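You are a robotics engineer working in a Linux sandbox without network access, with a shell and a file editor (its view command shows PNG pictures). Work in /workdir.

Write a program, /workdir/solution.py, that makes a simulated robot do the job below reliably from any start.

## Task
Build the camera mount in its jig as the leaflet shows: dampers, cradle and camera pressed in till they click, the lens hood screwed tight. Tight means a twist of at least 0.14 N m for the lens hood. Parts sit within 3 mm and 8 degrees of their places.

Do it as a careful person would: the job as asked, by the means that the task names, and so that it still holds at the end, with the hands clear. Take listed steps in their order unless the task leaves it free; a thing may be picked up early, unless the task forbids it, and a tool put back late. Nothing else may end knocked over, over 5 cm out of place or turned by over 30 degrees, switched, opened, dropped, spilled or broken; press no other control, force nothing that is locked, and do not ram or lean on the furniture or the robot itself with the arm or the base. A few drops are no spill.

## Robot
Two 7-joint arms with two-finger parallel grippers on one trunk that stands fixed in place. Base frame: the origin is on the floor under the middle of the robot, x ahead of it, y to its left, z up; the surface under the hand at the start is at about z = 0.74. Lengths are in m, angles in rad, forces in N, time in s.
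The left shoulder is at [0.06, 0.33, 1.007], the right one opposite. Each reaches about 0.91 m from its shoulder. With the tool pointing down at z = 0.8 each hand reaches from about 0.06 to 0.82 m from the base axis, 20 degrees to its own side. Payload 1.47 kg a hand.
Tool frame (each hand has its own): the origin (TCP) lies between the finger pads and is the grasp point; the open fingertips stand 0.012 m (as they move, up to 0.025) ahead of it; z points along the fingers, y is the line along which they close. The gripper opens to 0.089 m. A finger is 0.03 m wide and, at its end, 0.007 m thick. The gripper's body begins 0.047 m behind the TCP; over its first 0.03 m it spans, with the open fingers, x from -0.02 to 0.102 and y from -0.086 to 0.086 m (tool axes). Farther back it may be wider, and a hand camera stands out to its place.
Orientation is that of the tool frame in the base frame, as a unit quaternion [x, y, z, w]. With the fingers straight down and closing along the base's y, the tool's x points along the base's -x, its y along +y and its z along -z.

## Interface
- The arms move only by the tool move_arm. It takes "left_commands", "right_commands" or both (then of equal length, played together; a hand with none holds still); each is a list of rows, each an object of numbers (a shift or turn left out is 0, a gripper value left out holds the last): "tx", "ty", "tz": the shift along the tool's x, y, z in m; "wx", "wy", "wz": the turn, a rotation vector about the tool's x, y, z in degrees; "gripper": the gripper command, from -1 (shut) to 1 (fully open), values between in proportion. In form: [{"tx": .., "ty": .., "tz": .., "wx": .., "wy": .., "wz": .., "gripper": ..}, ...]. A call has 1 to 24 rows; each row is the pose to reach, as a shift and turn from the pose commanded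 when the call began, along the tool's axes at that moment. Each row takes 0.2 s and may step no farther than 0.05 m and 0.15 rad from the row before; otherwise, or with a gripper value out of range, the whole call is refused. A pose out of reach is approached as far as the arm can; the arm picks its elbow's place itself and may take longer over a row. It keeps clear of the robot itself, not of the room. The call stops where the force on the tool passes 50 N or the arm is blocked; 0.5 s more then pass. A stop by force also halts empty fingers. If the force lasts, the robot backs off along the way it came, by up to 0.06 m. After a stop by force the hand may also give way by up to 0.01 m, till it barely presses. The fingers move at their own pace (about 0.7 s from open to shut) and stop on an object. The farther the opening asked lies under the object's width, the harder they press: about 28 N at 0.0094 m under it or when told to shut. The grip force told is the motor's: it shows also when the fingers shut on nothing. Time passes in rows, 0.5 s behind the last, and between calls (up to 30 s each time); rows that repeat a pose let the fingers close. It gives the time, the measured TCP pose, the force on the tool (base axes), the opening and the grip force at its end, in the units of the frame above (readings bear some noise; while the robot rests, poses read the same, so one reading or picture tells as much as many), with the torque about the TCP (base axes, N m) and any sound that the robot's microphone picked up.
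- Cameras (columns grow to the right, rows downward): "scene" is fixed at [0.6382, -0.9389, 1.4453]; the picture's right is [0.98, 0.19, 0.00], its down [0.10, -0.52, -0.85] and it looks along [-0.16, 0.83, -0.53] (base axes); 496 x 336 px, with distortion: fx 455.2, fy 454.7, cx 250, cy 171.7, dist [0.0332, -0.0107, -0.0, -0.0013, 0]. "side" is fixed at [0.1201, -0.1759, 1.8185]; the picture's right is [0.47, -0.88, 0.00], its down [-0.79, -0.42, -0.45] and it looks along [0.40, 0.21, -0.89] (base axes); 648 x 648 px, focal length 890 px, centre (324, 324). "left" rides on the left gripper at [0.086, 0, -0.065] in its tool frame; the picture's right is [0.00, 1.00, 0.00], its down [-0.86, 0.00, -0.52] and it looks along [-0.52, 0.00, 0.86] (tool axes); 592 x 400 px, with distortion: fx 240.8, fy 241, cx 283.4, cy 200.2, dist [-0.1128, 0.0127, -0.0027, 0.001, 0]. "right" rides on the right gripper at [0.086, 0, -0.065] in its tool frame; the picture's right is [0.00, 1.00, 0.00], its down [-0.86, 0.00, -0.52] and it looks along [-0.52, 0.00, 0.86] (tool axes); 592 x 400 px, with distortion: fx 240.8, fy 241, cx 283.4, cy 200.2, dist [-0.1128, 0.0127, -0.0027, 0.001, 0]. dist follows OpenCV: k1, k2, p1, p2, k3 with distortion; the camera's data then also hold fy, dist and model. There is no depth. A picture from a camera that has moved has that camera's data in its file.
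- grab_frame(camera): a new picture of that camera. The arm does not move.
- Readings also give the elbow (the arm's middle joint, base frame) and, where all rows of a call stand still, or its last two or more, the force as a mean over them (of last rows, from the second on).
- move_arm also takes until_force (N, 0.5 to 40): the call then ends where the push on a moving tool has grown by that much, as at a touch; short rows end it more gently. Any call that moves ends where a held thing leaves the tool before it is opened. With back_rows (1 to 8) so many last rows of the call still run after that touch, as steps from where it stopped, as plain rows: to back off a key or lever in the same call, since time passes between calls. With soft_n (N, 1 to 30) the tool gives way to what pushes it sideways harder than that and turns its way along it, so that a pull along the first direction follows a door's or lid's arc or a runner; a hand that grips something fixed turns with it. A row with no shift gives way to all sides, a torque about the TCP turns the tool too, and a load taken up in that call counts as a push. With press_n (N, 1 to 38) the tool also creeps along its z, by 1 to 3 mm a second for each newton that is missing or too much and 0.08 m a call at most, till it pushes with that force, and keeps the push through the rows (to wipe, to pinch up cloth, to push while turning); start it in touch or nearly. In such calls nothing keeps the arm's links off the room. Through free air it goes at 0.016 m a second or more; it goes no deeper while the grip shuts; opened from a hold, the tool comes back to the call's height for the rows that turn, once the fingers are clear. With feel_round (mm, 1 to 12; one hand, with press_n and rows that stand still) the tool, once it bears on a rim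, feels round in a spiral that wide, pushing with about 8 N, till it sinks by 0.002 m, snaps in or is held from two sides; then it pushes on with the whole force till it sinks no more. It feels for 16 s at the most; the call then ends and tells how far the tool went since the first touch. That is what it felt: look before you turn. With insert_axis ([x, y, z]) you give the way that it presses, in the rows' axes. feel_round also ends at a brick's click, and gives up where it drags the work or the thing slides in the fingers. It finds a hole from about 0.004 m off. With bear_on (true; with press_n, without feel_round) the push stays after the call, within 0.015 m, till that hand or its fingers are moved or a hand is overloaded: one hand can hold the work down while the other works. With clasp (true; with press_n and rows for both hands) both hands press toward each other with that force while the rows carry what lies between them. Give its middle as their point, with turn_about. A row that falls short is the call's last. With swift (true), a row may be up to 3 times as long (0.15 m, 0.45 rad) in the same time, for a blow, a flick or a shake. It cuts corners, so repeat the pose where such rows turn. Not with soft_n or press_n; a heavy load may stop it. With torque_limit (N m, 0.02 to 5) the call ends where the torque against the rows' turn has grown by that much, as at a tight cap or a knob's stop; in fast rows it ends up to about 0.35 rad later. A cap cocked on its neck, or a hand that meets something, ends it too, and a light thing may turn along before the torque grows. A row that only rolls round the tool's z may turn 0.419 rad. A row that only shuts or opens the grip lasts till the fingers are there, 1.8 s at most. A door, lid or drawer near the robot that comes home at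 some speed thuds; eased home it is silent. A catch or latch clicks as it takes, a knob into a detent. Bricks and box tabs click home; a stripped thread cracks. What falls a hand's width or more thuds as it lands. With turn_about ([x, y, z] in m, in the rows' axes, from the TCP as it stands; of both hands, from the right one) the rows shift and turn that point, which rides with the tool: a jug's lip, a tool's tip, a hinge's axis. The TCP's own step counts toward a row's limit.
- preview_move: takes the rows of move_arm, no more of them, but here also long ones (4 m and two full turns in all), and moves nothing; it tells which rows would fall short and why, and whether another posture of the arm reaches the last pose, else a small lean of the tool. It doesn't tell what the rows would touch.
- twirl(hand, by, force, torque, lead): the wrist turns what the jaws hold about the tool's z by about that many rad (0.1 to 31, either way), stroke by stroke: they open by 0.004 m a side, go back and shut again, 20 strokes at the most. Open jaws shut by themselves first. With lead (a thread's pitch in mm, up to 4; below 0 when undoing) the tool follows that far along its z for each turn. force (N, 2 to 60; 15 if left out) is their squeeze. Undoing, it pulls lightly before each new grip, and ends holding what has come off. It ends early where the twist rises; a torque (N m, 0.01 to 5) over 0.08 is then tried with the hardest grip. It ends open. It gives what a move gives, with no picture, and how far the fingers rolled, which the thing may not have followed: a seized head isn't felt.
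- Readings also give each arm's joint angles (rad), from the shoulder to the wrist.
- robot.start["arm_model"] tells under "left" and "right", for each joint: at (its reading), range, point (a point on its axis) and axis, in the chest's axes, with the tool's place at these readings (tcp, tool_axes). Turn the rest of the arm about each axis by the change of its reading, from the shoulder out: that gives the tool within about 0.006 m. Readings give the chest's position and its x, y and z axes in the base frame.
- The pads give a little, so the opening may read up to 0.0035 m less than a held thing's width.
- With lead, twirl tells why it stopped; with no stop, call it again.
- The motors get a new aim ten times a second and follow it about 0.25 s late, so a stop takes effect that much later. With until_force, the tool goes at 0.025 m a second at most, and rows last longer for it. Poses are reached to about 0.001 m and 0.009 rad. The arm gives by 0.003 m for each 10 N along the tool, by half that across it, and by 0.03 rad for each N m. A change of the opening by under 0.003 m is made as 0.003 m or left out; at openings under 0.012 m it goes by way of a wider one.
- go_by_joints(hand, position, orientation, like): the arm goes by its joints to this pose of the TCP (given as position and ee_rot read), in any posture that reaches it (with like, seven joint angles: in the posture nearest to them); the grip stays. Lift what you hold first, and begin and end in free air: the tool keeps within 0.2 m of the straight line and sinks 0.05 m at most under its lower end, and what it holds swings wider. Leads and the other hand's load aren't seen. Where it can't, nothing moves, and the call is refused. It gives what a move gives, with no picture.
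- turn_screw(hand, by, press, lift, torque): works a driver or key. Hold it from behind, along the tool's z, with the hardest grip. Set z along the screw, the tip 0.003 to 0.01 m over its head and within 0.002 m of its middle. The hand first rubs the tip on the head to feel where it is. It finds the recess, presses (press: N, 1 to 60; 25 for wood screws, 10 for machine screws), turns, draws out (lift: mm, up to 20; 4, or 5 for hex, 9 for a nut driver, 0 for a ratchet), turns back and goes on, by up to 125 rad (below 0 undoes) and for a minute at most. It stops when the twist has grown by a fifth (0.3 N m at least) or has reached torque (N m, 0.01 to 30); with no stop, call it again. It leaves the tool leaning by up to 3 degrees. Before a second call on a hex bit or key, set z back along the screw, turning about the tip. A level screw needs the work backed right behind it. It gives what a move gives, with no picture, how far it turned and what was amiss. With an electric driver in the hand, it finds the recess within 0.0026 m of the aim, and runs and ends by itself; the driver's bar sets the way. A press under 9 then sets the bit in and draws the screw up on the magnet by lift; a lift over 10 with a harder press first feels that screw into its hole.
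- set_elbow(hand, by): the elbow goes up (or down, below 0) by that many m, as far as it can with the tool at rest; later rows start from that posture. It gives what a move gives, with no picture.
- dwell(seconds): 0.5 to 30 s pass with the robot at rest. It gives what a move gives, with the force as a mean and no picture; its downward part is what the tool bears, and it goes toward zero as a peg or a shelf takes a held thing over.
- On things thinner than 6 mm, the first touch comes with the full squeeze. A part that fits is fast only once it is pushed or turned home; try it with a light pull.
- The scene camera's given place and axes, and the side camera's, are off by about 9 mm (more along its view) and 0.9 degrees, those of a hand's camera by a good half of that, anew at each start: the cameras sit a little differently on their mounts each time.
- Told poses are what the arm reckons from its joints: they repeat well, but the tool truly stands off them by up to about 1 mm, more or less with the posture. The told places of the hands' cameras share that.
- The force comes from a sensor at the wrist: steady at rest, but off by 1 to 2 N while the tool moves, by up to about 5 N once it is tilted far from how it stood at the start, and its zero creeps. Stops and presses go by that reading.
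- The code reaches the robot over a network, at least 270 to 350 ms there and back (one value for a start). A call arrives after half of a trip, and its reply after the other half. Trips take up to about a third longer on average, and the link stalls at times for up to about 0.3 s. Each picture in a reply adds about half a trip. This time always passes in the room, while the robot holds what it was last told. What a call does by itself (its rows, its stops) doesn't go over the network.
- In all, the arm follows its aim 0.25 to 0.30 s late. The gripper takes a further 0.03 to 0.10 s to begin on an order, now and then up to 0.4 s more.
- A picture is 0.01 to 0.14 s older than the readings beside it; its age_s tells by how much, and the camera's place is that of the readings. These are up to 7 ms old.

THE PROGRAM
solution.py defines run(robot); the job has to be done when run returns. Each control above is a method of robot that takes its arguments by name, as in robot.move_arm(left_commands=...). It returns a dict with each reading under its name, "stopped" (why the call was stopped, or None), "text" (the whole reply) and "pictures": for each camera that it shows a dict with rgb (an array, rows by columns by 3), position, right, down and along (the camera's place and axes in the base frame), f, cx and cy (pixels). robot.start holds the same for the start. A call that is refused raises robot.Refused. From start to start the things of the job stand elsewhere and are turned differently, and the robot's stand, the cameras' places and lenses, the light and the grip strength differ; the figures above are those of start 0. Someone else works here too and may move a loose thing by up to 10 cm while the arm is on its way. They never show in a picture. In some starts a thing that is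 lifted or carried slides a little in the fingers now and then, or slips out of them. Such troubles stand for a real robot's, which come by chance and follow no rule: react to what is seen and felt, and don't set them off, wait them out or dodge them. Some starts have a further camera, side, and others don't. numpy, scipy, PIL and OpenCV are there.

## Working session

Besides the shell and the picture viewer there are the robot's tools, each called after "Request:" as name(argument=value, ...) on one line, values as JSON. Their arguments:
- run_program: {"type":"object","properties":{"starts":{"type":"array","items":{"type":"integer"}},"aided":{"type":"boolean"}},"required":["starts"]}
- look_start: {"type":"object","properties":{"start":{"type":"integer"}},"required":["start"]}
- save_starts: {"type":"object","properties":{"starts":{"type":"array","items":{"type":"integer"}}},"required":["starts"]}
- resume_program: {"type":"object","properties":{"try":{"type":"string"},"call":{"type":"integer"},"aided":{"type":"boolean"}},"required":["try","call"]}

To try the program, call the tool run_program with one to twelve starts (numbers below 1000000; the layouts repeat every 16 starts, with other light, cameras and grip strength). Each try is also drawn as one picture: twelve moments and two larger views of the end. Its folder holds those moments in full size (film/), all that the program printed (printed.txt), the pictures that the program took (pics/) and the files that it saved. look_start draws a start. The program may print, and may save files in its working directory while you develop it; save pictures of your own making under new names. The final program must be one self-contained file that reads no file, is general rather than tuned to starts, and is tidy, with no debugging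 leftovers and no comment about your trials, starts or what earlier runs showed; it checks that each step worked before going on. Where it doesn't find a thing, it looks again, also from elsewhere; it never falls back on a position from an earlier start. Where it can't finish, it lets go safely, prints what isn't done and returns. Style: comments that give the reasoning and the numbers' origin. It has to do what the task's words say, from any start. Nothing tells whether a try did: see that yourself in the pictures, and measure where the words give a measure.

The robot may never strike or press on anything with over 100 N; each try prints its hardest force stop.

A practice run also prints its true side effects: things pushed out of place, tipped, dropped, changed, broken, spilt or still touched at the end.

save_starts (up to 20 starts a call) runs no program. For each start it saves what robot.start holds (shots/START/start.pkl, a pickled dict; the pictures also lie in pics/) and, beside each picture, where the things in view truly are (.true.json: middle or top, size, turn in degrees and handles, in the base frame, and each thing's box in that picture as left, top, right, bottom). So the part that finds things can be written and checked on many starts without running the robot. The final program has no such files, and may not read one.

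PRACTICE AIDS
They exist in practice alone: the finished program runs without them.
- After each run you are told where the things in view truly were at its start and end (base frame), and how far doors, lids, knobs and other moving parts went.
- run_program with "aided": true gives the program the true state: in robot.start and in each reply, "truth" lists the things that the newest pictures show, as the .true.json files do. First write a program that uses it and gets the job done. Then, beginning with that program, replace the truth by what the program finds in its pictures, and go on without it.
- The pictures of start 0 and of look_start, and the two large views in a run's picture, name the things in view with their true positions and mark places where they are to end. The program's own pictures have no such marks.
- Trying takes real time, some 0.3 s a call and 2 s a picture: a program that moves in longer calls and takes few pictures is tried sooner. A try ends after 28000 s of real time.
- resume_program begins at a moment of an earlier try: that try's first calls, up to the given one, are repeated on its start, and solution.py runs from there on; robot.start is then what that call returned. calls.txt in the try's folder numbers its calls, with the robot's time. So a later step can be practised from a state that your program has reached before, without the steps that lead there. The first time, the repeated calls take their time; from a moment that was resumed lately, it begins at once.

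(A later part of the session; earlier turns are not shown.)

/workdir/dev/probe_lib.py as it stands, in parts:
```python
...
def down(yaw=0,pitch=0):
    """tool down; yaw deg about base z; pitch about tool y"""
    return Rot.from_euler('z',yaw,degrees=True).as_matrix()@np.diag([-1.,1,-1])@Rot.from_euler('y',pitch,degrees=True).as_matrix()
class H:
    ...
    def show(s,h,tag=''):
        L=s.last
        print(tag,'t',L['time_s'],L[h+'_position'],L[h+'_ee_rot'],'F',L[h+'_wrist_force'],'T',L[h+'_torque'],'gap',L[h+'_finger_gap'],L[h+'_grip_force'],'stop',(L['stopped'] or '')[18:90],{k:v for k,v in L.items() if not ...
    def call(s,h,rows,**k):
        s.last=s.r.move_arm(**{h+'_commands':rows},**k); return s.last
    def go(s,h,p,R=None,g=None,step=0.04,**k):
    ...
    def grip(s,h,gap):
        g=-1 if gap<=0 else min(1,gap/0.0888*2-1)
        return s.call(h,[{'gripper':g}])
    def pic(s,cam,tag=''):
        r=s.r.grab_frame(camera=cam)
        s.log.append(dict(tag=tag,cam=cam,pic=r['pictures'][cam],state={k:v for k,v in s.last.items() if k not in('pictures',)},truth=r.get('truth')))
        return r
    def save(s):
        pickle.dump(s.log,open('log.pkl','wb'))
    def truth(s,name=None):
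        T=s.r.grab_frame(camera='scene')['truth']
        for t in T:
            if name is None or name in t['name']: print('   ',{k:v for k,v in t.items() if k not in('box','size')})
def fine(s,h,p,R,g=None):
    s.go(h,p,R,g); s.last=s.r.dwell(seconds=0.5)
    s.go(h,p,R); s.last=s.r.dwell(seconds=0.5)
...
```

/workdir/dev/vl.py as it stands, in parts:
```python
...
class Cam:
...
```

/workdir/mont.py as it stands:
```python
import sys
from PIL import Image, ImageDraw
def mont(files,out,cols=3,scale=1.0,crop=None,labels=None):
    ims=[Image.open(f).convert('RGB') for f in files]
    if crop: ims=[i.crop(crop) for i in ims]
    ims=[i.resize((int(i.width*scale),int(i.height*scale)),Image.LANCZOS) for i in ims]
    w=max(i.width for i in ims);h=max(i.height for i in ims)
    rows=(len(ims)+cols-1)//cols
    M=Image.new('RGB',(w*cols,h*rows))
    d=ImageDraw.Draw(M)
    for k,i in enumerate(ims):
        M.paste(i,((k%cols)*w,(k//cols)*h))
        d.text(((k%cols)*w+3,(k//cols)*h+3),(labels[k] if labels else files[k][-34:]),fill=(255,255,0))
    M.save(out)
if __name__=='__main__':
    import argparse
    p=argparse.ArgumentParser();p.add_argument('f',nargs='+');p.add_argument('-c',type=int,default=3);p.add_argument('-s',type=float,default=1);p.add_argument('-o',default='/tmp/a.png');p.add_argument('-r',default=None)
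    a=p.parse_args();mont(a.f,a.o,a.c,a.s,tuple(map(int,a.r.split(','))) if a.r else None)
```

```bash
cd /workdir; head -38 runs/007_start0/printed.txt | sed -e 's/T \[[^]]*\]//' | cut -c1-170 | grep -v "F \[-\?0\.[0-9], -\?0\.[0-9], -[01]\.[0-9]\].*stop  {}" ; ls runs/007_start0/pics | grep png | tr '\n' ' '; tail -3 runs/007_start0/calls.txt; python3 mont.py $(ls runs/007_start0/pics/*right.png | tail -9 | sed -n '2p;3p;5,9p')  $(ls runs/007_start0/pics/*left.png | tail -7|sed -n '1p;3p;5,7p') -c 4 -s 1.2 -r 120,70,460,370
```

```text
    {'name': 'camera cradle', 'centre': [0.58, 0.09, 0.792], 'yaw': -90.0, 'tilt': 0, 'foot_top_z': [0.785, 0.798]}
    {'name': 'cradle rest', 'centre': [0.55, -0.1, 0.747], 'yaw': -90.0, 'tilt': 0, 'foot_top_z': [0.74, 0.754]}
at t 187.1 [0.6722, -0.0701, 0.7792] [-0.275, 0.962, 0.0, 0.0] F [-0.1, 0.1, 0.2]  gap 0.0652 0.0 stop  {} [-0.09, 0.11, -0.01]
grip t 189.5 [0.6721, -0.0704, 0.7794] [-0.275, 0.962, 0.001, 0.0] F [-0.4, 0.8, 0.0]  gap 0.04 27.0 stop  {} [-0.3, 0.69, 0.12]
    {'name': 'mapping camera', 'centre': [0.672, -0.07, 0.865], 'yaw': 32.0, 'tilt': 0, 'foot_top_z': [0.839, 0.891]}
  step t 213.5 [0.5789, 0.0907, 0.8287] [-0.706, 0.708, -0.001, 0.002] F [-0.7, -0.5, 2.7]  gap 0.04 27.7 stop  {} [-0.79, -0.41, 2.79]
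  step t 214.9 [0.5795, 0.0907, 0.8286] [-0.706, 0.708, -0.001, 0.002] F [-1.3, -0.9, 5.3]  gap 0.04 28.0 stop  {} [-1.3, -0.87, 5.23]
  step t 216.3 [0.5796, 0.0907, 0.8286] [-0.706, 0.708, 0.0, 0.003] F [-2.9, -1.2, 7.9]  gap 0.04 28.3 stop  {} [-2.81, -1.27, 7.92]
  step t 217.8 [0.5796, 0.0907, 0.8285] [-0.706, 0.708, -0.001, 0.003] F [-2.4, -1.5, 10.1]  gap 0.04 28.0 stop  {} [-2.54, -1.59, 10.19]
  step t 219.2 [0.5796, 0.0907, 0.8285] [-0.706, 0.708, -0.001, 0.003] F [-3.6, -2.6, 12.9]  gap 0.04 27.1 stop  {} [-3.69, -2.62, 12.91]
  step t 220.7 [0.5799, 0.0915, 0.8284] [-0.706, 0.708, -0.001, 0.004] F [-4.5, -3.4, 15.4]  gap 0.04 27.7 stop  {} [-4.24, -3.12, 15.28]
  step t 222.1 [0.58, 0.0916, 0.8284] [-0.706, 0.708, -0.001, 0.003] F [-6.4, -5.1, 18.7]  gap 0.04 27.6 stop  {} [-6.51, -5.09, 18.57]
  step t 223.5 [0.58, 0.0916, 0.8283] [-0.706, 0.708, -0.001, 0.004] F [-8.1, -6.4, 21.4]  gap 0.04 28.2 stop  {} [-8.02, -6.44, 21.45]
  step t 224.9 [0.5798, 0.091, 0.8276] [-0.706, 0.708, -0.001, 0.002] F [-7.7, -6.6, 22.8]  gap 0.04 28.3 stop  {'heard': 'snap'} [-9.06, -7.41, 23.83]
    {'name': 'mapping camera', 'centre': [0.58, 0.09, 0.814], 'yaw': 90.0, 'tilt': 0, 'foot_top_z': [0.788, 0.84]}
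  step t 227.2 [0.5798, 0.091, 0.8276] [-0.706, 0.708, -0.001, 0.003] F [-5.5, -5.2, 22.0]  gap 0.04 27.3 stop  {} [-5.47, -5.11, 21.93]
  step t 228.7 [0.5797, 0.091, 0.8276] [-0.706, 0.708, -0.001, 0.004] F [-2.8, -2.5, 20.8]  gap 0.04 27.6 stop  {} [-2.87, -2.47, 20.75]
  step t 230.1 [0.5797, 0.091, 0.8275] [-0.706, 0.708, -0.001, 0.005] F [-0.8, -1.4, 20.0]  gap 0.04 27.5 stop  {} [-1.11, -1.48, 20.05]
  step t 231.5 [0.5796, 0.0909, 0.8275] [-0.706, 0.708, -0.001, 0.005] F [-0.2, 0.2, 19.6]  gap 0.04 27.9 stop  {} [-0.33, 0.05, 19.54]
  step t 233.0 [0.5796, 0.0909, 0.8275] [-0.706, 0.708, 0.0, 0.006] F [1.6, 2.0, 15.3]  gap 0.04 27.9 stop  {} [1.74, 2.0, 15.27]
  step t 234.4 [0.5794, 0.0906, 0.8275] [-0.706, 0.708, -0.001, 0.007] F [2.6, 2.9, 11.4]  gap 0.04 27.5 stop  {} [2.77, 2.94, 11.47]
  step t 235.8 [0.5789, 0.0905, 0.8274] [-0.706, 0.708, -0.001, 0.007] F [3.7, 2.4, 7.9]  gap 0.04 28.5 stop  {} [3.64, 2.61, 7.85]
  step t 237.3 [0.5785, 0.0903, 0.8277] [-0.706, 0.708, -0.002, 0.009] F [5.4, 4.1, 3.6]  gap 0.04 27.3 stop  {} [5.26, 4.12, 3.7]
  step t 238.7 [0.5785, 0.0902, 0.8278] [-0.706, 0.708, -0.002, 0.009] F [5.1, 4.6, 0.0]  gap 0.04 27.4 stop  {} [5.22, 4.59, -0.09]
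    {'name': 'mapping camera', 'centre': [0.58, 0.089, 0.814], 'yaw': 90.0, 'tilt': 0, 'foot_top_z': [0.788, 0.84]}
at t 256.4 [0.4626, 0.1389, 0.7682] [-0.501, 0.866, 0.002, 0.001] F [-0.1, 0.2, 0.5]  gap 0.0647 0.0 stop  {} [0.0, 0.18, 0.53]
grip t 258.6 [0.4625, 0.1389, 0.7681] [-0.501, 0.866, 0.002, 0.001] F [0.0, 0.2, 0.4]  gap 0.0403 27.8 stop  {} [-0.01, 0.19, 0.49]
    {'name': 'lens hood', 'centre': [0.464, 0.139, 0.881], 'yaw': -135.0, 'tilt': 0, 'foot_top_z': [0.872, 0.89]}
over t 268.3 [0.5803, 0.0903, 0.8727] [-0.497, 0.868, 0.002, 0.001] F [0.0, 0.3, 0.3]  gap 0.0403 27.6 stop  {} [-0.13, 0.27, 0.33]
  step t 270.1 [0.5802, 0.0902, 0.8715] [-0.497, 0.868, 0.002, 0.001] F [-0.2, 0.3, 0.3]  gap 0.0403 28.4 stop  {} [-0.11, 0.27, 0.37]
134_right.png 135_scene.png 137_right.png 143_right.png 145_right.png 147_right.png 148_scene.png 150_right.png 155_right.png 173_right.png 174_scene.png 187_right.png 188_scene.png 192_left.png 198_left.png 200_left.png 202_left.png 203_scene.png 205_left.png 210_left.png 222_left.png 223_scene.png 191 283.1 s move_arm
192 283.3 s grab_frame
193 283.8 s grab_frame
```

View /tmp/a.png

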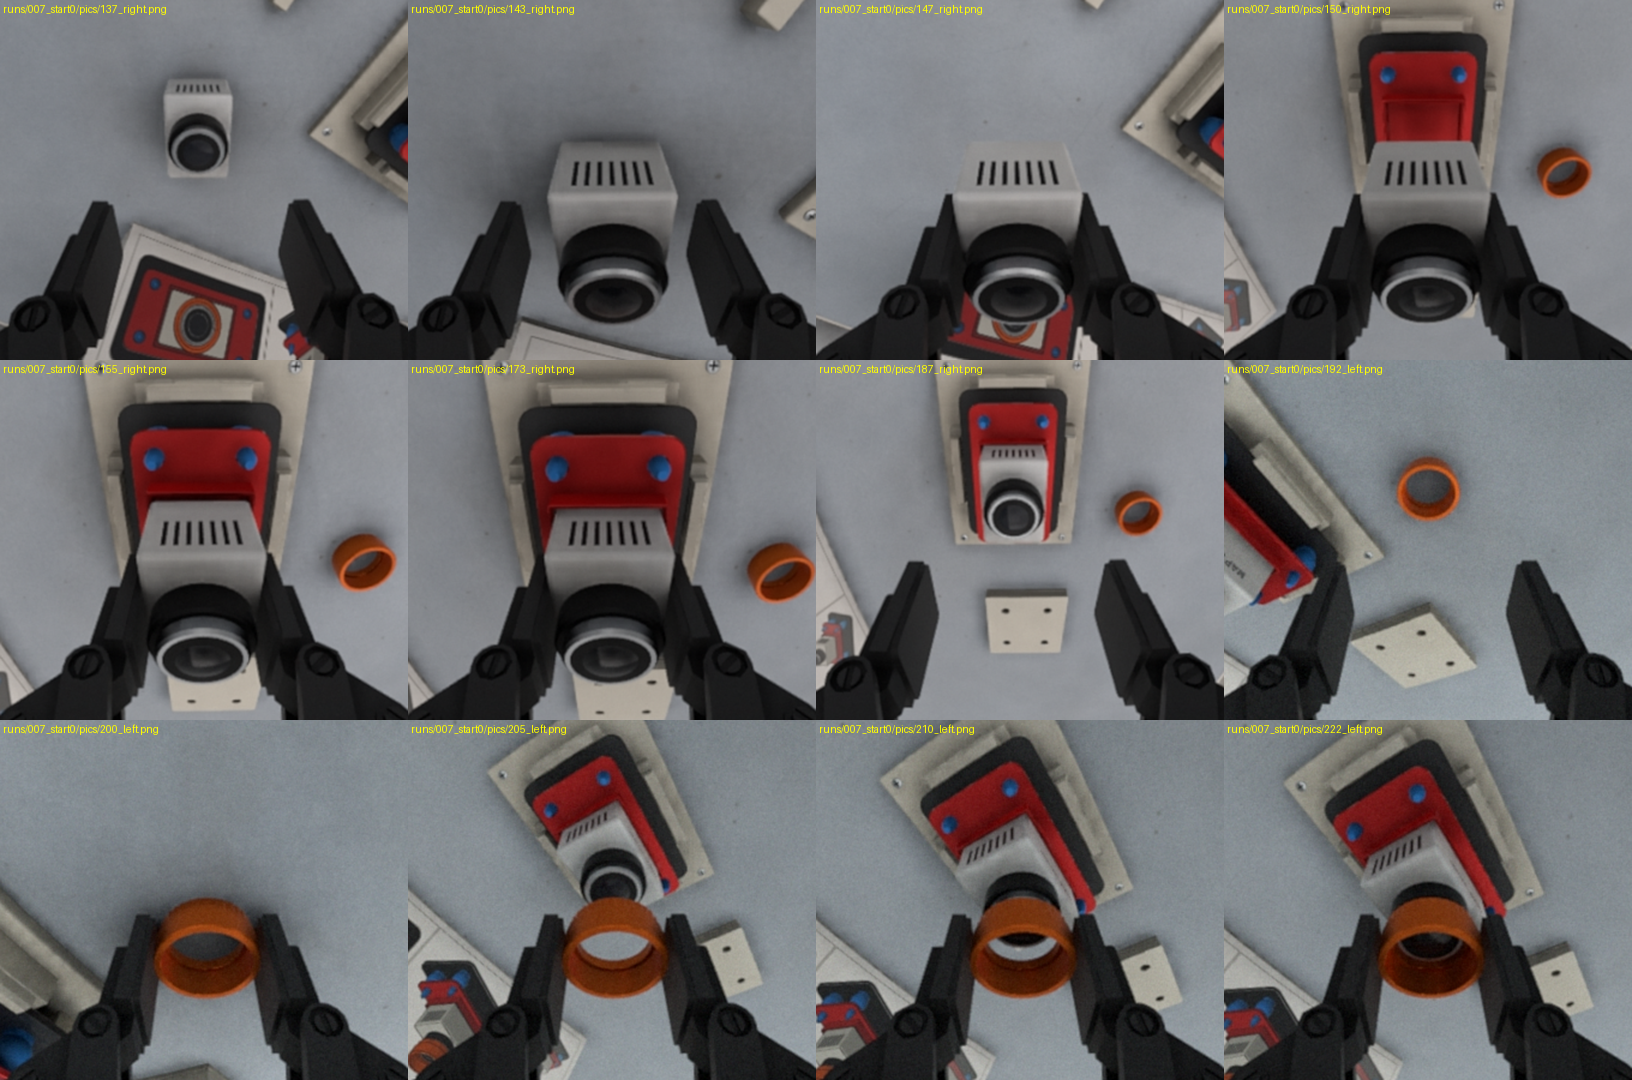

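```bash
cd /workdir; cat dev/probe_lib.py > solution.py; cat >> solution.py <<'E'
def run(robot):
    s=H(robot); h='left'
    s.call(h,[dict(tz=-0.0015)]); s.show(h,'relax')
    for i in range(12):
        s.last=robot.twirl(hand=h,by=1.57,force=15,torque=0.2,lead=1.5); s.show(h,'twirl'); 
        print('   ',s.last[h+'_joint angles'], s.last['stopped']); s.truth('hood')
        if s.last['stopped']:print(s.last['text']);break
    s.pic(h)
    s.save()
E
```

```text
(no output)
```

Request:
resume_program(try="runs/007_start0", call=191, aided=true)

```text
start 0: the program ran to its end; ended at 503 s after 26 calls; force stops 0; side effects: none; picture: runs/008_start0/film.png
truly, at the start (base frame, m): rubber damper middle [0.655, 0.236, 0.76], turned 63.0 degrees; rubber damper middle [0.431, 0.067, 0.76], turned 152.0 degrees; rubber damper middle [0.742, 0.134, 0.76], turned 13.0 degrees; rubber damper middle [0.529, 0.206, 0.76], turned 10.0 degrees; camera cradle middle [0.561, -0.197, 0.747], turned -65.0 degrees; mapping camera middle [0.672, -0.07, 0.766], turned 32.0 degrees; lens hood middle [0.463, 0.139, 0.749], turned -135.0 degrees; damper holder middle [0.565, 0.295, 0.747], turned -90.0 degrees; hanger plate middle [0.58, 0.09, 0.764], turned -90.0 degrees; cradle rest middle [0.55, -0.1, 0.747], turned -90.0 degrees
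truly, at the end (base frame, m): rubber damper middle [0.562, 0.047, 0.778], turned 64.0 degrees; rubber damper middle [0.56, 0.133, 0.778], turned 153.0 degrees; rubber damper middle [0.6, 0.047, 0.778], turned 16.0 degrees; rubber damper middle [0.598, 0.133, 0.778], turned 11.0 degrees; camera cradle middle [0.58, 0.09, 0.792], turned -89.0 degrees; mapping camera middle [0.58, 0.09, 0.814], turned 91.0 degrees; lens hood middle [0.58, 0.09, 0.844], turned -133.0 degrees; hanger plate middle [0.58, 0.09, 0.764], turned -89.0 degrees; cradle rest middle [0.55, -0.1, 0.747], turned -90.0 degrees; damper holder middle [0.565, 0.295, 0.747], turned -90.0 degrees; mount leaflet middle [0.874, 0.148, 0.873], turned -88.0 degrees
8, 0.09, 0.845], 'yaw': -134.0, 'tilt': 0, 'foot_top_z': [0.836, 0.854]}
twirl t 436.8 [0.5807, 0.0897, 0.8646] [0.262, 0.965, 0.002, -0.002] F [0.0, 0.8, 0.4] T [-0.13, -0.01, 0.0] gap 0.0608 0.0 stop  {'fingers rolled': 1.571, 'strokes': 2} [0.17, 0.65, 0.32]
    [-0.061, 0.525, 0.586, 1.73, -0.34, 0.997, -3.019] None
    {'name': 'lens hood', 'centre': [0.58, 0.09, 0.845], 'yaw': 136.0, 'tilt': 0, 'foot_top_z': [0.836, 0.854]}
twirl t 458.6 [0.5802, 0.09, 0.8644] [0.003, 1.0, 0.004, -0.005] F [0.2, 0.6, 0.5] T [-0.1, 0.02, 0.02] gap 0.0608 0.0 stop  {'fingers rolled': 1.571, 'strokes': 2} [0.16, 0.61, 0.36]
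    [0.0, 0.51, 0.513, 1.724, -0.293, 0.997, -2.524] None
    {'name': 'lens hood', 'centre': [0.58, 0.09, 0.845], 'yaw': 46.0, 'tilt': 0, 'foot_top_z': [0.836, 0.854]}
twirl t 473.1 [0.5807, 0.0899, 0.8644] [0.26, 0.965, 0.006, -0.005] F [0.1, 0.7, 0.4] T [-0.1, 0.01, 0.01] gap 0.0608 0.1 stop  {'fingers rolled': 1.571, 'strokes': 2} [0.05, 0.67, 0.35]
    [-0.079, 0.538, 0.614, 1.719, -0.367, 1.012, -2.998] None
    {'name': 'lens hood', 'centre': [0.58, 0.09, 0.845], 'yaw': -44.0, 'tilt': 0, 'foot_top_z': [0.836, 0.854]}
twirl t 502.2 [0.5805, 0.0898, 0.8641] [-0.017, 1.0, 0.011, -0.002] F [-0.1, 0.8, 0.4] T [-0.12, -0.03, 0.01] gap 0.0608 0.2 stop rist rose to the torque asked for {'fingers rolled': 1.082, 'strokes': 3} [-0.04, 0.79, 0.41]
    [-0.007, 0.515, 0.529, 1.723, -0.321, 1.002, -2.464] the twist at the wrist rose to the torque asked for
    {'name': 'lens hood', 'centre': [0.58, 0.09, 0.844], 'yaw': -133.0, 'tilt': 0, 'foot_top_z': [0.835, 0.853]}
time_s: 502.2
left_position: [0.5805, 0.0898, 0.8641]
left_ee_rot: [-0.017, 1.0, 0.011, -0.002]
left_wrist_force: [-0.1, 0.8, 0.4]
left_mean force: [-0.04, 0.79, 0.41]
left_torque: [-0.12, -0.03, 0.01]
left_finger_gap: 0.0608
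left_grip_force: 0.2
left_joint angles: [-0.007, 0.515, 0.529, 1.723, -0.321, 1.002, -2.464]
left_elbow: [0.2441, 0.3049, 1.24]
right_position: [0.4495, -0.4499, 0.9985]
right_ee_rot: [-0.501, 0.866, 0.002, 0.002]
right_wrist_force: [-0.2, 0.2, 0.2]
right_mean force: [-0.32, 0.24, 0.25]
right_torque: [-0.05, -0.04, 0.01]
right_finger_gap: 0.0652
right_grip_force: 0.2
right_joint angles: [-0.164, -0.229, -0.126, 2.189, -0.026, 1.18, 1.815]
right_elbow: [0.044, -0.3341, 1.304]
chest position: [0.0001, -0.0002, 1.0069]
chest axes: [[1.0, 0.0, 0.0], [0.0, 1.0, 0.0], [0.0, 0.0, 1.0]]
fingers rolled: 1.082
strokes: 3
stopped: the twist at the wrist rose to the torque asked for
```

```bash
cd /workdir; grep -E "hood|^twirl" runs/008_start0/printed.txt | sed -e 's/F \[.*gap//' | cut -c1-140
```

```text
twirl t 298.1 [0.58, 0.0901, 0.8654] [-0.253, 0.967, 0.002, 0.0]  0.0608 0.0 stop  {'fingers rolled': 1.571, 'strokes': 2} [-0.1, 0.29, 0.43
    {'name': 'lens hood', 'centre': [0.58, 0.09, 0.846], 'yaw': 134.0, 'tilt': 0, 'foot_top_z': [0.837, 0.855]}
twirl t 312.6 [0.5802, 0.0899, 0.8654] [0.005, 1.0, 0.001, 0.0]  0.0608 0.0 stop  {'fingers rolled': 1.571, 'strokes': 2} [-0.08, 0.28, 0.48
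    {'name': 'lens hood', 'centre': [0.58, 0.09, 0.846], 'yaw': 45.0, 'tilt': 0, 'foot_top_z': [0.837, 0.855]}
twirl t 334.4 [0.5802, 0.0901, 0.8651] [-0.255, 0.967, -0.002, 0.001]  0.0608 0.0 stop  {'fingers rolled': 1.571, 'strokes': 2} [-0.04, 0.46
    {'name': 'lens hood', 'centre': [0.58, 0.09, 0.846], 'yaw': -45.0, 'tilt': 0, 'foot_top_z': [0.837, 0.855]}
twirl t 349.5 [0.5796, 0.0899, 0.865] [0.003, 1.0, -0.002, 0.0]  0.0608 0.1 stop  {'fingers rolled': 1.571, 'strokes': 2} [0.08, 0.56, 0.62]
    {'name': 'lens hood', 'centre': [0.58, 0.09, 0.846], 'yaw': -135.0, 'tilt': 0, 'foot_top_z': [0.837, 0.855]}
twirl t 371.3 [0.5795, 0.09, 0.8652] [-0.256, 0.967, -0.002, -0.001]  0.0608 0.1 stop  {'fingers rolled': 1.571, 'strokes': 2} [-0.02, 0.55,
    {'name': 'lens hood', 'centre': [0.58, 0.09, 0.846], 'yaw': 135.0, 'tilt': 0, 'foot_top_z': [0.837, 0.855]}
twirl t 386.1 [0.5794, 0.0899, 0.8649] [0.004, 1.0, -0.004, -0.002]  0.0608 0.0 stop  {'fingers rolled': 1.571, 'strokes': 2} [-0.17, 0.63, 
    {'name': 'lens hood', 'centre': [0.58, 0.09, 0.846], 'yaw': 45.0, 'tilt': 0, 'foot_top_z': [0.837, 0.855]}
twirl t 400.5 [0.5799, 0.0896, 0.8645] [0.262, 0.965, -0.005, -0.002]  0.0608 0.0 stop  {'fingers rolled': 1.571, 'strokes': 2} [-0.17, 0.95
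    {'name': 'lens hood', 'centre': [0.58, 0.09, 0.845], 'yaw': -44.0, 'tilt': 0, 'foot_top_z': [0.836, 0.854]}
twirl t 422.3 [0.58, 0.0899, 0.8647] [0.003, 1.0, -0.001, -0.003]  0.0608 0.1 stop  {'fingers rolled': 1.571, 'strokes': 2} [0.06, 0.68, 0.3
    {'name': 'lens hood', 'centre': [0.58, 0.09, 0.845], 'yaw': -134.0, 'tilt': 0, 'foot_top_z': [0.836, 0.854]}
twirl t 436.8 [0.5807, 0.0897, 0.8646] [0.262, 0.965, 0.002, -0.002]  0.0608 0.0 stop  {'fingers rolled': 1.571, 'strokes': 2} [0.17, 0.65, 
    {'name': 'lens hood', 'centre': [0.58, 0.09, 0.845], 'yaw': 136.0, 'tilt': 0, 'foot_top_z': [0.836, 0.854]}
twirl t 458.6 [0.5802, 0.09, 0.8644] [0.003, 1.0, 0.004, -0.005]  0.0608 0.0 stop  {'fingers rolled': 1.571, 'strokes': 2} [0.16, 0.61, 0.36
    {'name': 'lens hood', 'centre': [0.58, 0.09, 0.845], 'yaw': 46.0, 'tilt': 0, 'foot_top_z': [0.836, 0.854]}
twirl t 473.1 [0.5807, 0.0899, 0.8644] [0.26, 0.965, 0.006, -0.005]  0.0608 0.1 stop  {'fingers rolled': 1.571, 'strokes': 2} [0.05, 0.67, 0
    {'name': 'lens hood', 'centre': [0.58, 0.09, 0.845], 'yaw': -44.0, 'tilt': 0, 'foot_top_z': [0.836, 0.854]}
twirl t 502.2 [0.5805, 0.0898, 0.8641] [-0.017, 1.0, 0.011, -0.002]  0.0608 0.2 stop rist rose to the torque asked for {'fingers rolled': 1.
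    {'name': 'lens hood', 'centre': [0.58, 0.09, 0.844], 'yaw': -133.0, 'tilt': 0, 'foot_top_z': [0.835, 0.853]}
```

```bash
cd /workdir; tail -3 runs/008_start0/calls.txt; cat dev/probe_lib.py > solution.py; cat >> solution.py <<'E'
def run(robot):
    s=H(robot); h='left'
    s.call(h,[dict(wz=-8*(i+1)) for i in range(6)])
    s.grip(h,0); s.show(h,'grip')
    for i in range(30):
        s.call(h,[dict(wz=1.0)]*3); L=s.last
        print(i,L[h+'_torque'],L[h+'_wrist_force'],np.round(Rot.from_quat(L[h+'_ee_rot']).as_euler('ZYX',degrees=True)[0],2),L.get('heard'),L['stopped'])
        if L.get('heard'):break
    s.truth()
E
```

```text
215 502.2 s twirl
216 502.4 s grab_frame
217 502.9 s grab_frame
```

Request:
resume_program(try="runs/008_start0", call=216, aided=true)

```text
start 0: the program ran to its end; ended at 523 s after 14 calls; force stops 0; side effects: dm hood is still touched; picture: runs/009_start0/film.png
truly, at the start (base frame, m): rubber damper middle [0.655, 0.236, 0.76], turned 63.0 degrees; rubber damper middle [0.431, 0.067, 0.76], turned 152.0 degrees; rubber damper middle [0.742, 0.134, 0.76], turned 13.0 degrees; rubber damper middle [0.529, 0.206, 0.76], turned 10.0 degrees; camera cradle middle [0.561, -0.197, 0.747], turned -65.0 degrees; mapping camera middle [0.672, -0.07, 0.766], turned 32.0 degrees; lens hood middle [0.463, 0.139, 0.749], turned -135.0 degrees; damper holder middle [0.565, 0.295, 0.747], turned -90.0 degrees; hanger plate middle [0.58, 0.09, 0.764], turned -90.0 degrees; cradle rest middle [0.55, -0.1, 0.747], turned -90.0 degrees
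truly, at the end (base frame, m): rubber damper middle [0.56, 0.047, 0.778], turned 62.0 degrees; rubber damper middle [0.562, 0.133, 0.778], turned 151.0 degrees; rubber damper middle [0.598, 0.047, 0.778], turned 14.0 degrees; camera cradle middle [0.58, 0.09, 0.792], turned -91.0 degrees; mapping camera middle [0.58, 0.09, 0.814], turned 88.0 degrees; lens hood middle [0.58, 0.09, 0.844], turned -137.0 degrees; hanger plate middle [0.58, 0.09, 0.764], turned -91.0 degrees; cradle rest middle [0.55, -0.1, 0.747], turned -90.0 degrees; damper holder middle [0.565, 0.295, 0.747], turned -90.0 degrees; mount leaflet middle [0.874, 0.148, 0.873], turned -88.0 degrees
grip t 506.6 [0.5805, 0.0899, 0.8645] [-0.421, 0.907, 0.013, 0.003] F [0.1, 0.8, 0.4] T [-0.12, 0.01, 0.01] gap 0.0409 27.6 stop  {} [0.06, 0.79, 0.45]
0 [-0.11, -0.01, 0.03] [0.2, 0.5, 0.4] -131.08 None None
1 [-0.1, 0.0, 0.14] [0.0, 0.6, 0.3] -131.85 None None
2 [-0.07, 0.0, 0.25] [0.1, 0.2, 0.4] -132.47 None None
3 [-0.12, -0.03, 0.35] [0.2, 0.5, 0.2] -133.7 None None
4 [-0.15, -0.05, 0.33] [0.6, 1.1, 0.3] -134.62 None None
5 [-0.1, -0.02, 0.33] [0.2, 0.6, 0.4] -135.6 None None
6 [-0.17, -0.05, 0.38] [0.6, 1.0, 0.4] -136.42 None None
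7 [-0.08, -0.07, 0.37] [1.3, 2.8, 0.5] -137.3 None None
8 [-0.1, -0.05, 0.44] [-0.5, 0.9, 0.6] -138.17 None None
9 [-0.1, -0.13, 0.46] [0.3, 0.6, 0.6] -139.51 None None
10 [-0.15, -0.08, 0.19] [0.6, 0.9, 0.5] -140.75 pop None
    {'name': 'rubber damper', 'centre': [0.56, 0.047, 0.778], 'yaw': 62.0, 'tilt': 0, 'foot_top_z': [0.758, 0.798]}
    {'name': 'rubber damper', 'centre': [0.562, 0.133, 0.778], 'yaw': 151.0, 'tilt': 0, 'foot_top_z': [0.758, 0.798]}
    {'name': 'rubber damper', 'centre': [0.598, 0.047, 0.778], 'yaw': 14.0, 'tilt': 0, 'foot_top_z': [0.758, 0.798]}
    {'name': 'camera cradle', 'centre': [0.58, 0.09, 0.792], 'yaw': -91.0, 'tilt': 0, 'foot_top_z': [0.785, 0.798]}
    {'name': 'mapping camera', 'centre': [0.58, 0.09, 0.814], 'yaw': 88.0, 'tilt': 0, 'foot_top_z': [0.788, 0.84]}
    {'name': 'lens hood', 'centre': [0.58, 0.09, 0.844], 'yaw': -137.0, 'tilt': 0, 'foot_top_z': [0.835, 0.853]}
    {'name': 'hanger plate', 'centre': [0.58, 0.09, 0.764], 'yaw': -91.0, 'tilt': 0, 'foot_top_z': [0.762, 0.766]}
    {'name': 'cradle rest', 'centre': [0.55, -0.1, 0.747], 'yaw': -90.0, 'tilt': 0, 'foot_top_z': [0.74, 0.754]}
    {'name': 'damper holder', 'centre': [0.565, 0.295, 0.747], 'yaw': -90.0, 'tilt': 0, 'foot_top_z': [0.74, 0.754]}
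    {'name': 'mount leaflet', 'centre': [0.874, 0.148, 0.873], 'yaw': -88.0, 'tilt': 0, 'foot_top_z': [0.74, 1.005]}
```

```bash
cd /workdir; python3 - <<'E'
import sys;sys.path.insert(0,'dev')
from vl import *
for s in [0,1,2,3,16,27]:
    d=pickle.load(open(f'shots/{s}/start.pkl','rb'))
    for h in('left','right'):
        c=Cam(d['pictures'][h]);Rt=Rot.from_quat(d[h+'_ee_rot']).as_matrix()
        print(s,h,np.round(c.R.T@(np.array(d[h+'_position'])-c.p)*1000,2),np.round(np.degrees(Rot.from_matrix(Rt.T@c.R).as_euler('ZYX')),2),end=' | ')
    print()
E
cat dev/probe_lib.py > solution.py; cat >> solution.py <<'E'
def frame(z,x):
    z=np.array(z,float);z/=np.linalg.norm(z);x=np.array(x,float);x-=z*(x@z);x/=np.linalg.norm(x);return np.c_[x,np.cross(z,x),z]
def run(robot):
    s=H(robot)
    s.go('left',[0.45,0.15,1.0],down(90))
    s.go('right',[0.45,-0.25,1.0],down(90))
    Rr=frame([0,0.86,-0.52],[0,-1,-1])
    s.go('right',[0.45,-0.08,1.05],Rr); s.show('right')
    for yaw,g in((90,0.0888),(90,0.019),(180,0.019),(270,0.019),(270,0.05)):
        s.go('left',[0.45,0.07,0.95],down(yaw)); s.grip('left',g); s.last=robot.dwell(seconds=0.5); s.show('left'); s.pic('right',(yaw,g))
    s.go('left',[0.45,0.07,1.0],down(180)); s.go('left',[0.45,0.07,1.0],down(90))
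    # hand-over closeness
    s.go('right',[0.45,-0.12,1.0],down(90)); s.go('right',[0.45,-0.12,1.0],down(180)); s.go('right',[0.45,-0.12,1.0],down(270))
    A=frame([0,-1,-1],[0,1,-1]); B=frame([0,1,-1],[0,1,1])
    B=frame([0,1,-1],[0,-1,-1])
    s.go('right',[0.45,-0.12,1.0],down(180)); s.go('right',[0.45,-0.12,1.0],down(90))
    s.go('left',[0.45,0.1,1.0],down(180)); s.go('left',[0.45,0.1,1.0],down(270))
    s.go('left',[0.45,0.02,0.95],A); s.grip('left',0.018); s.grip('right',0.02); s.show('left')
    c=np.array([0.45,0.02,0.95])+A@np.array([0,0,0.018])
    for d in (0.08,0.04,0.03,0.025,0.02,0.018):
        p=c-A[:,0]*(d+0.025)
        fine(s,'right',p,B); print(d,np.round(p,4)); s.show('right'); s.show('left'); print(s.last['right_joint angles'],s.last['left_joint angles'])
        if d in(0.04,0.018): s.pic('right','ho'); s.pic('left','ho')
    s.grip('right',0.007); s.show('right'); s.grip('left',0.03); s.show('left'); s.pic('side'); s.pic('scene')
    s.save()
E
```

```text
0 left [9.0000e-02 4.0280e+01 1.0018e+02] [ 9.006e+01  1.000e-02 -3.115e+01] | 0 right [  0.14  40.54 100.92] [ 90.03   0.   -31.15] | 
1 left [ -0.37  40.41 100.07] [ 8.983e+01  1.000e-02 -3.111e+01] | 1 right [ -1.08  39.74 100.53] [ 8.989e+01 -1.000e-02 -3.114e+01] | 
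2 left [  0.44  40.32 100.04] [ 8.995e+01  7.000e-02 -3.119e+01] | 2 right [  0.26  40.48 101.4 ] [ 90.04  -0.   -31.12] | 
3 left [-0.   39.91 99.9 ] [ 8.998e+01 -2.000e-02 -3.112e+01] | 3 right [  0.57  39.76 100.31] [ 89.94   0.   -31.14] | 
16 left [  0.59  40.3  100.13] [ 9.003e+01 -9.000e-02 -3.110e+01] | 16 right [9.0000e-02 4.0690e+01 1.0052e+02] [ 9.006e+01 -2.000e-02 -3.102e+01] | 
27 left [-0.18 40.12 99.97] [ 90.04   0.   -31.13] | 27 right [-2.0000e-02  3.9640e+01  1.0025e+02] [ 8.999e+01  1.000e-02 -3.108e+01] | 
```

Request:
run_program(starts=[16])

```text
start 16: the program ran to its end; ended at 101 s after 67 calls; force stops 1, the hardest at 58 N; side effects: none; picture: runs/010_start16/film.png
truly, at the start (base frame, m): rubber damper middle [0.655, 0.236, 0.76], turned 63.0 degrees; rubber damper middle [0.431, 0.067, 0.76], turned 152.0 degrees; rubber damper middle [0.742, 0.134, 0.76], turned 13.0 degrees; rubber damper middle [0.529, 0.206, 0.76], turned 10.0 degrees; camera cradle middle [0.561, -0.197, 0.747], turned -65.0 degrees; mapping camera middle [0.672, -0.07, 0.766], turned 32.0 degrees; lens hood middle [0.463, 0.139, 0.749], turned -135.0 degrees; cradle rest middle [0.55, -0.1, 0.747], turned -90.0 degrees; damper holder middle [0.565, 0.295, 0.747], turned -90.0 degrees; hanger plate middle [0.58, 0.09, 0.764], turned -90.0 degrees
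truly, at the end (base frame, m): rubber damper middle [0.655, 0.236, 0.76], turned 63.0 degrees; rubber damper middle [0.431, 0.067, 0.76], turned 152.0 degrees; rubber damper middle [0.742, 0.134, 0.76], turned 13.0 degrees; rubber damper middle [0.529, 0.206, 0.76], turned 10.0 degrees; camera cradle middle [0.561, -0.197, 0.747], turned -65.0 degrees; mapping camera middle [0.672, -0.07, 0.766], turned 32.0 degrees; lens hood middle [0.463, 0.139, 0.749], turned -135.0 degrees; hanger plate middle [0.58, 0.09, 0.764], turned -90.0 degrees; cradle rest middle [0.55, -0.1, 0.747], turned -90.0 degrees; damper holder middle [0.565, 0.295, 0.747], turned -90.0 degrees
, 0.017, 2.311, 1.075, 0.813, 1.262]
0.04 [ 0.45   -0.0387  0.9832]
 t 76.9 [0.4501, -0.0388, 0.984] [0.654, -0.653, -0.268, -0.273] F [-0.4, -0.9, -0.1] T [0.11, -0.05, -0.03] gap 0.0196 0.1 stop  {} [-0.46, -0.82, -0.24]
 t 76.9 [0.45, 0.0193, 0.9495] [0.652, 0.654, -0.272, 0.27] F [0.0, -0.1, 0.2] T [0.01, -0.02, 0.0] gap 0.0176 0.1 stop  {} [0.08, -0.06, 0.12]
[2.103, -1.583, -1.285, 2.288, -1.148, 1.042, 2.798] [0.429, -0.04, 0.017, 2.311, 1.077, 0.813, 1.262]
0.03 [ 0.45   -0.0316  0.9762]
 t 82.6 [0.45, -0.0317, 0.9758] [-0.652, 0.654, 0.272, 0.269] F [-0.6, -0.7, 0.0] T [0.08, -0.06, -0.05] gap 0.0196 0.0 stop  {} [-0.56, -0.67, -0.12]
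 t 82.6 [0.4499, 0.0193, 0.9495] [0.653, 0.654, -0.272, 0.269] F [0.0, 0.1, 0.1] T [-0.01, -0.02, 0.0] gap 0.0176 0.0 stop  {} [0.08, -0.03, 0.11]
[2.119, -1.58, -1.309, 2.285, -1.159, 1.025, 2.806] [0.429, -0.04, 0.017, 2.311, 1.077, 0.813, 1.262]
0.025 [ 0.45   -0.0281  0.9726]
 t 87.4 [0.4505, -0.0287, 0.9721] [-0.652, 0.654, 0.273, 0.269] F [-0.5, -0.9, -0.1] T [0.11, -0.04, -0.04] gap 0.0196 0.1 stop  {} [-0.48, -0.93, -0.09]
 t 87.4 [0.4499, 0.0193, 0.9495] [0.653, 0.654, -0.272, 0.269] F [0.1, 0.1, 0.1] T [-0.01, 0.0, -0.01] gap 0.0176 0.1 stop  {} [0.09, -0.01, 0.09]
[2.126, -1.576, -1.321, 2.283, -1.168, 1.012, 2.81] [0.429, -0.04, 0.017, 2.311, 1.077, 0.813, 1.262]
0.02 [ 0.45   -0.0245  0.9691]
 t 92.2 [0.45, -0.0251, 0.9685] [0.657, -0.651, -0.269, -0.268] F [-0.4, -0.7, -0.2] T [0.1, -0.05, -0.03] gap 0.0196 0.0 stop  {} [-0.39, -0.76, -0.27]
 t 92.2 [0.4499, 0.0193, 0.9495] [0.653, 0.654, -0.272, 0.269] F [0.0, -0.1, 0.0] T [0.01, -0.01, 0.01] gap 0.0176 0.0 stop  {} [0.03, -0.06, 0.11]
[2.14, -1.585, -1.325, 2.279, -1.183, 1.019, 2.808] [0.429, -0.04, 0.017, 2.311, 1.077, 0.813, 1.262]
0.018 [ 0.45   -0.0231  0.9677]
 t 97.0 [0.4495, -0.0225, 0.9677] [-0.652, 0.652, 0.273, 0.273] F [-0.5, -0.6, -0.1] T [0.08, -0.05, -0.06] gap 0.0196 0.1 stop  {} [-0.46, -0.68, -0.13]
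 t 97.0 [0.4499, 0.0193, 0.9495] [0.653, 0.654, -0.272, 0.269] F [0.1, -0.1, 0.1] T [0.02, 0.0, 0.0] gap 0.0176 0.1 stop  {} [0.02, -0.07, 0.12]
[2.138, -1.588, -1.333, 2.286, -1.196, 1.0, 2.82] [0.429, -0.04, 0.017, 2.311, 1.077, 0.813, 1.262]
 t 99.1 [0.4495, -0.0225, 0.9678] [-0.652, 0.652, 0.273, 0.273] F [-0.5, -0.6, -0.2] T [0.08, -0.05, -0.06] gap 0.0076 0.0 stop  {} [-0.49, -0.7, -0.14]
 t 100.4 [0.4499, 0.0193, 0.9495] [0.652, 0.654, -0.272, 0.27] F [0.0, 0.0, 0.1] T [0.01, -0.01, 0.0] gap 0.0304 0.2 stop  {} [0.04, -0.08, 0.13]
```

```bash
cd /workdir; grep -n -E "stop [a-z]" runs/010_start16/printed.txt | cut -c1-250;  head -9 runs/010_start16/printed.txt | cut -c1-130; python3 mont.py $(ls runs/010_start16/pics/*.png | grep -v /000_ | grep -v side | grep -v scene) -c 3 -s 1.0
```

```text
 t 8.9 [0.4495, -0.228, 1.0036] [-0.605, 0.796, 0.007, 0.005] F [-0.1, -0.2, -0.1] T [0.03, -0.02, 0.01] gap 0.0888 0.1 stop  {} N
 t 12.9 [0.4501, 0.0702, 0.9501] [0.71, -0.705, 0.001, -0.002] F [-0.2, 0.0, 0.1] T [-0.01, -0.02, 0.0] gap 0.0888 0.1 stop  {} [-
 t 17.4 [0.45, 0.0701, 0.9501] [-0.707, 0.708, -0.001, 0.0] F [0.1, 0.1, -0.1] T [-0.01, 0.01, 0.0] gap 0.0184 0.1 stop  {} [-0.02
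 t 23.5 [0.4499, 0.0702, 0.9501] [1.0, -0.002, 0.001, -0.002] F [-0.3, 0.1, 0.0] T [-0.02, -0.04, 0.0] gap 0.0184 0.0 stop  {} [-0
 t 29.6 [0.4497, 0.0702, 0.9501] [0.706, 0.708, 0.0, 0.001] F [-0.1, 0.1, 0.1] T [-0.02, -0.01, 0.01] gap 0.0184 0.1 stop  {} [-0.
 t 33.9 [0.4506, 0.0694, 0.9501] [0.706, 0.708, 0.0, 0.001] F [0.0, 0.1, 0.1] T [-0.02, -0.01, 0.01] gap 0.0504 0.1 stop  {} [-0.0
 t 66.2 [0.45, 0.0197, 0.9494] [0.652, 0.654, -0.272, 0.27] F [0.1, -0.1, 0.2] T [0.02, 0.0, 0.0] gap 0.0176 0.1 stop  {} [0.07, -
0.08 [ 0.45   -0.067   1.0115]
 t 72.0 [0.4498, -0.067, 1.0112] [0.653, -0.653, -0.27, -0.272] F [-0.4, -0.7, -0.2] T [0.1, -0.06, -0.03] gap 0.0196 0.1 stop  {}
```

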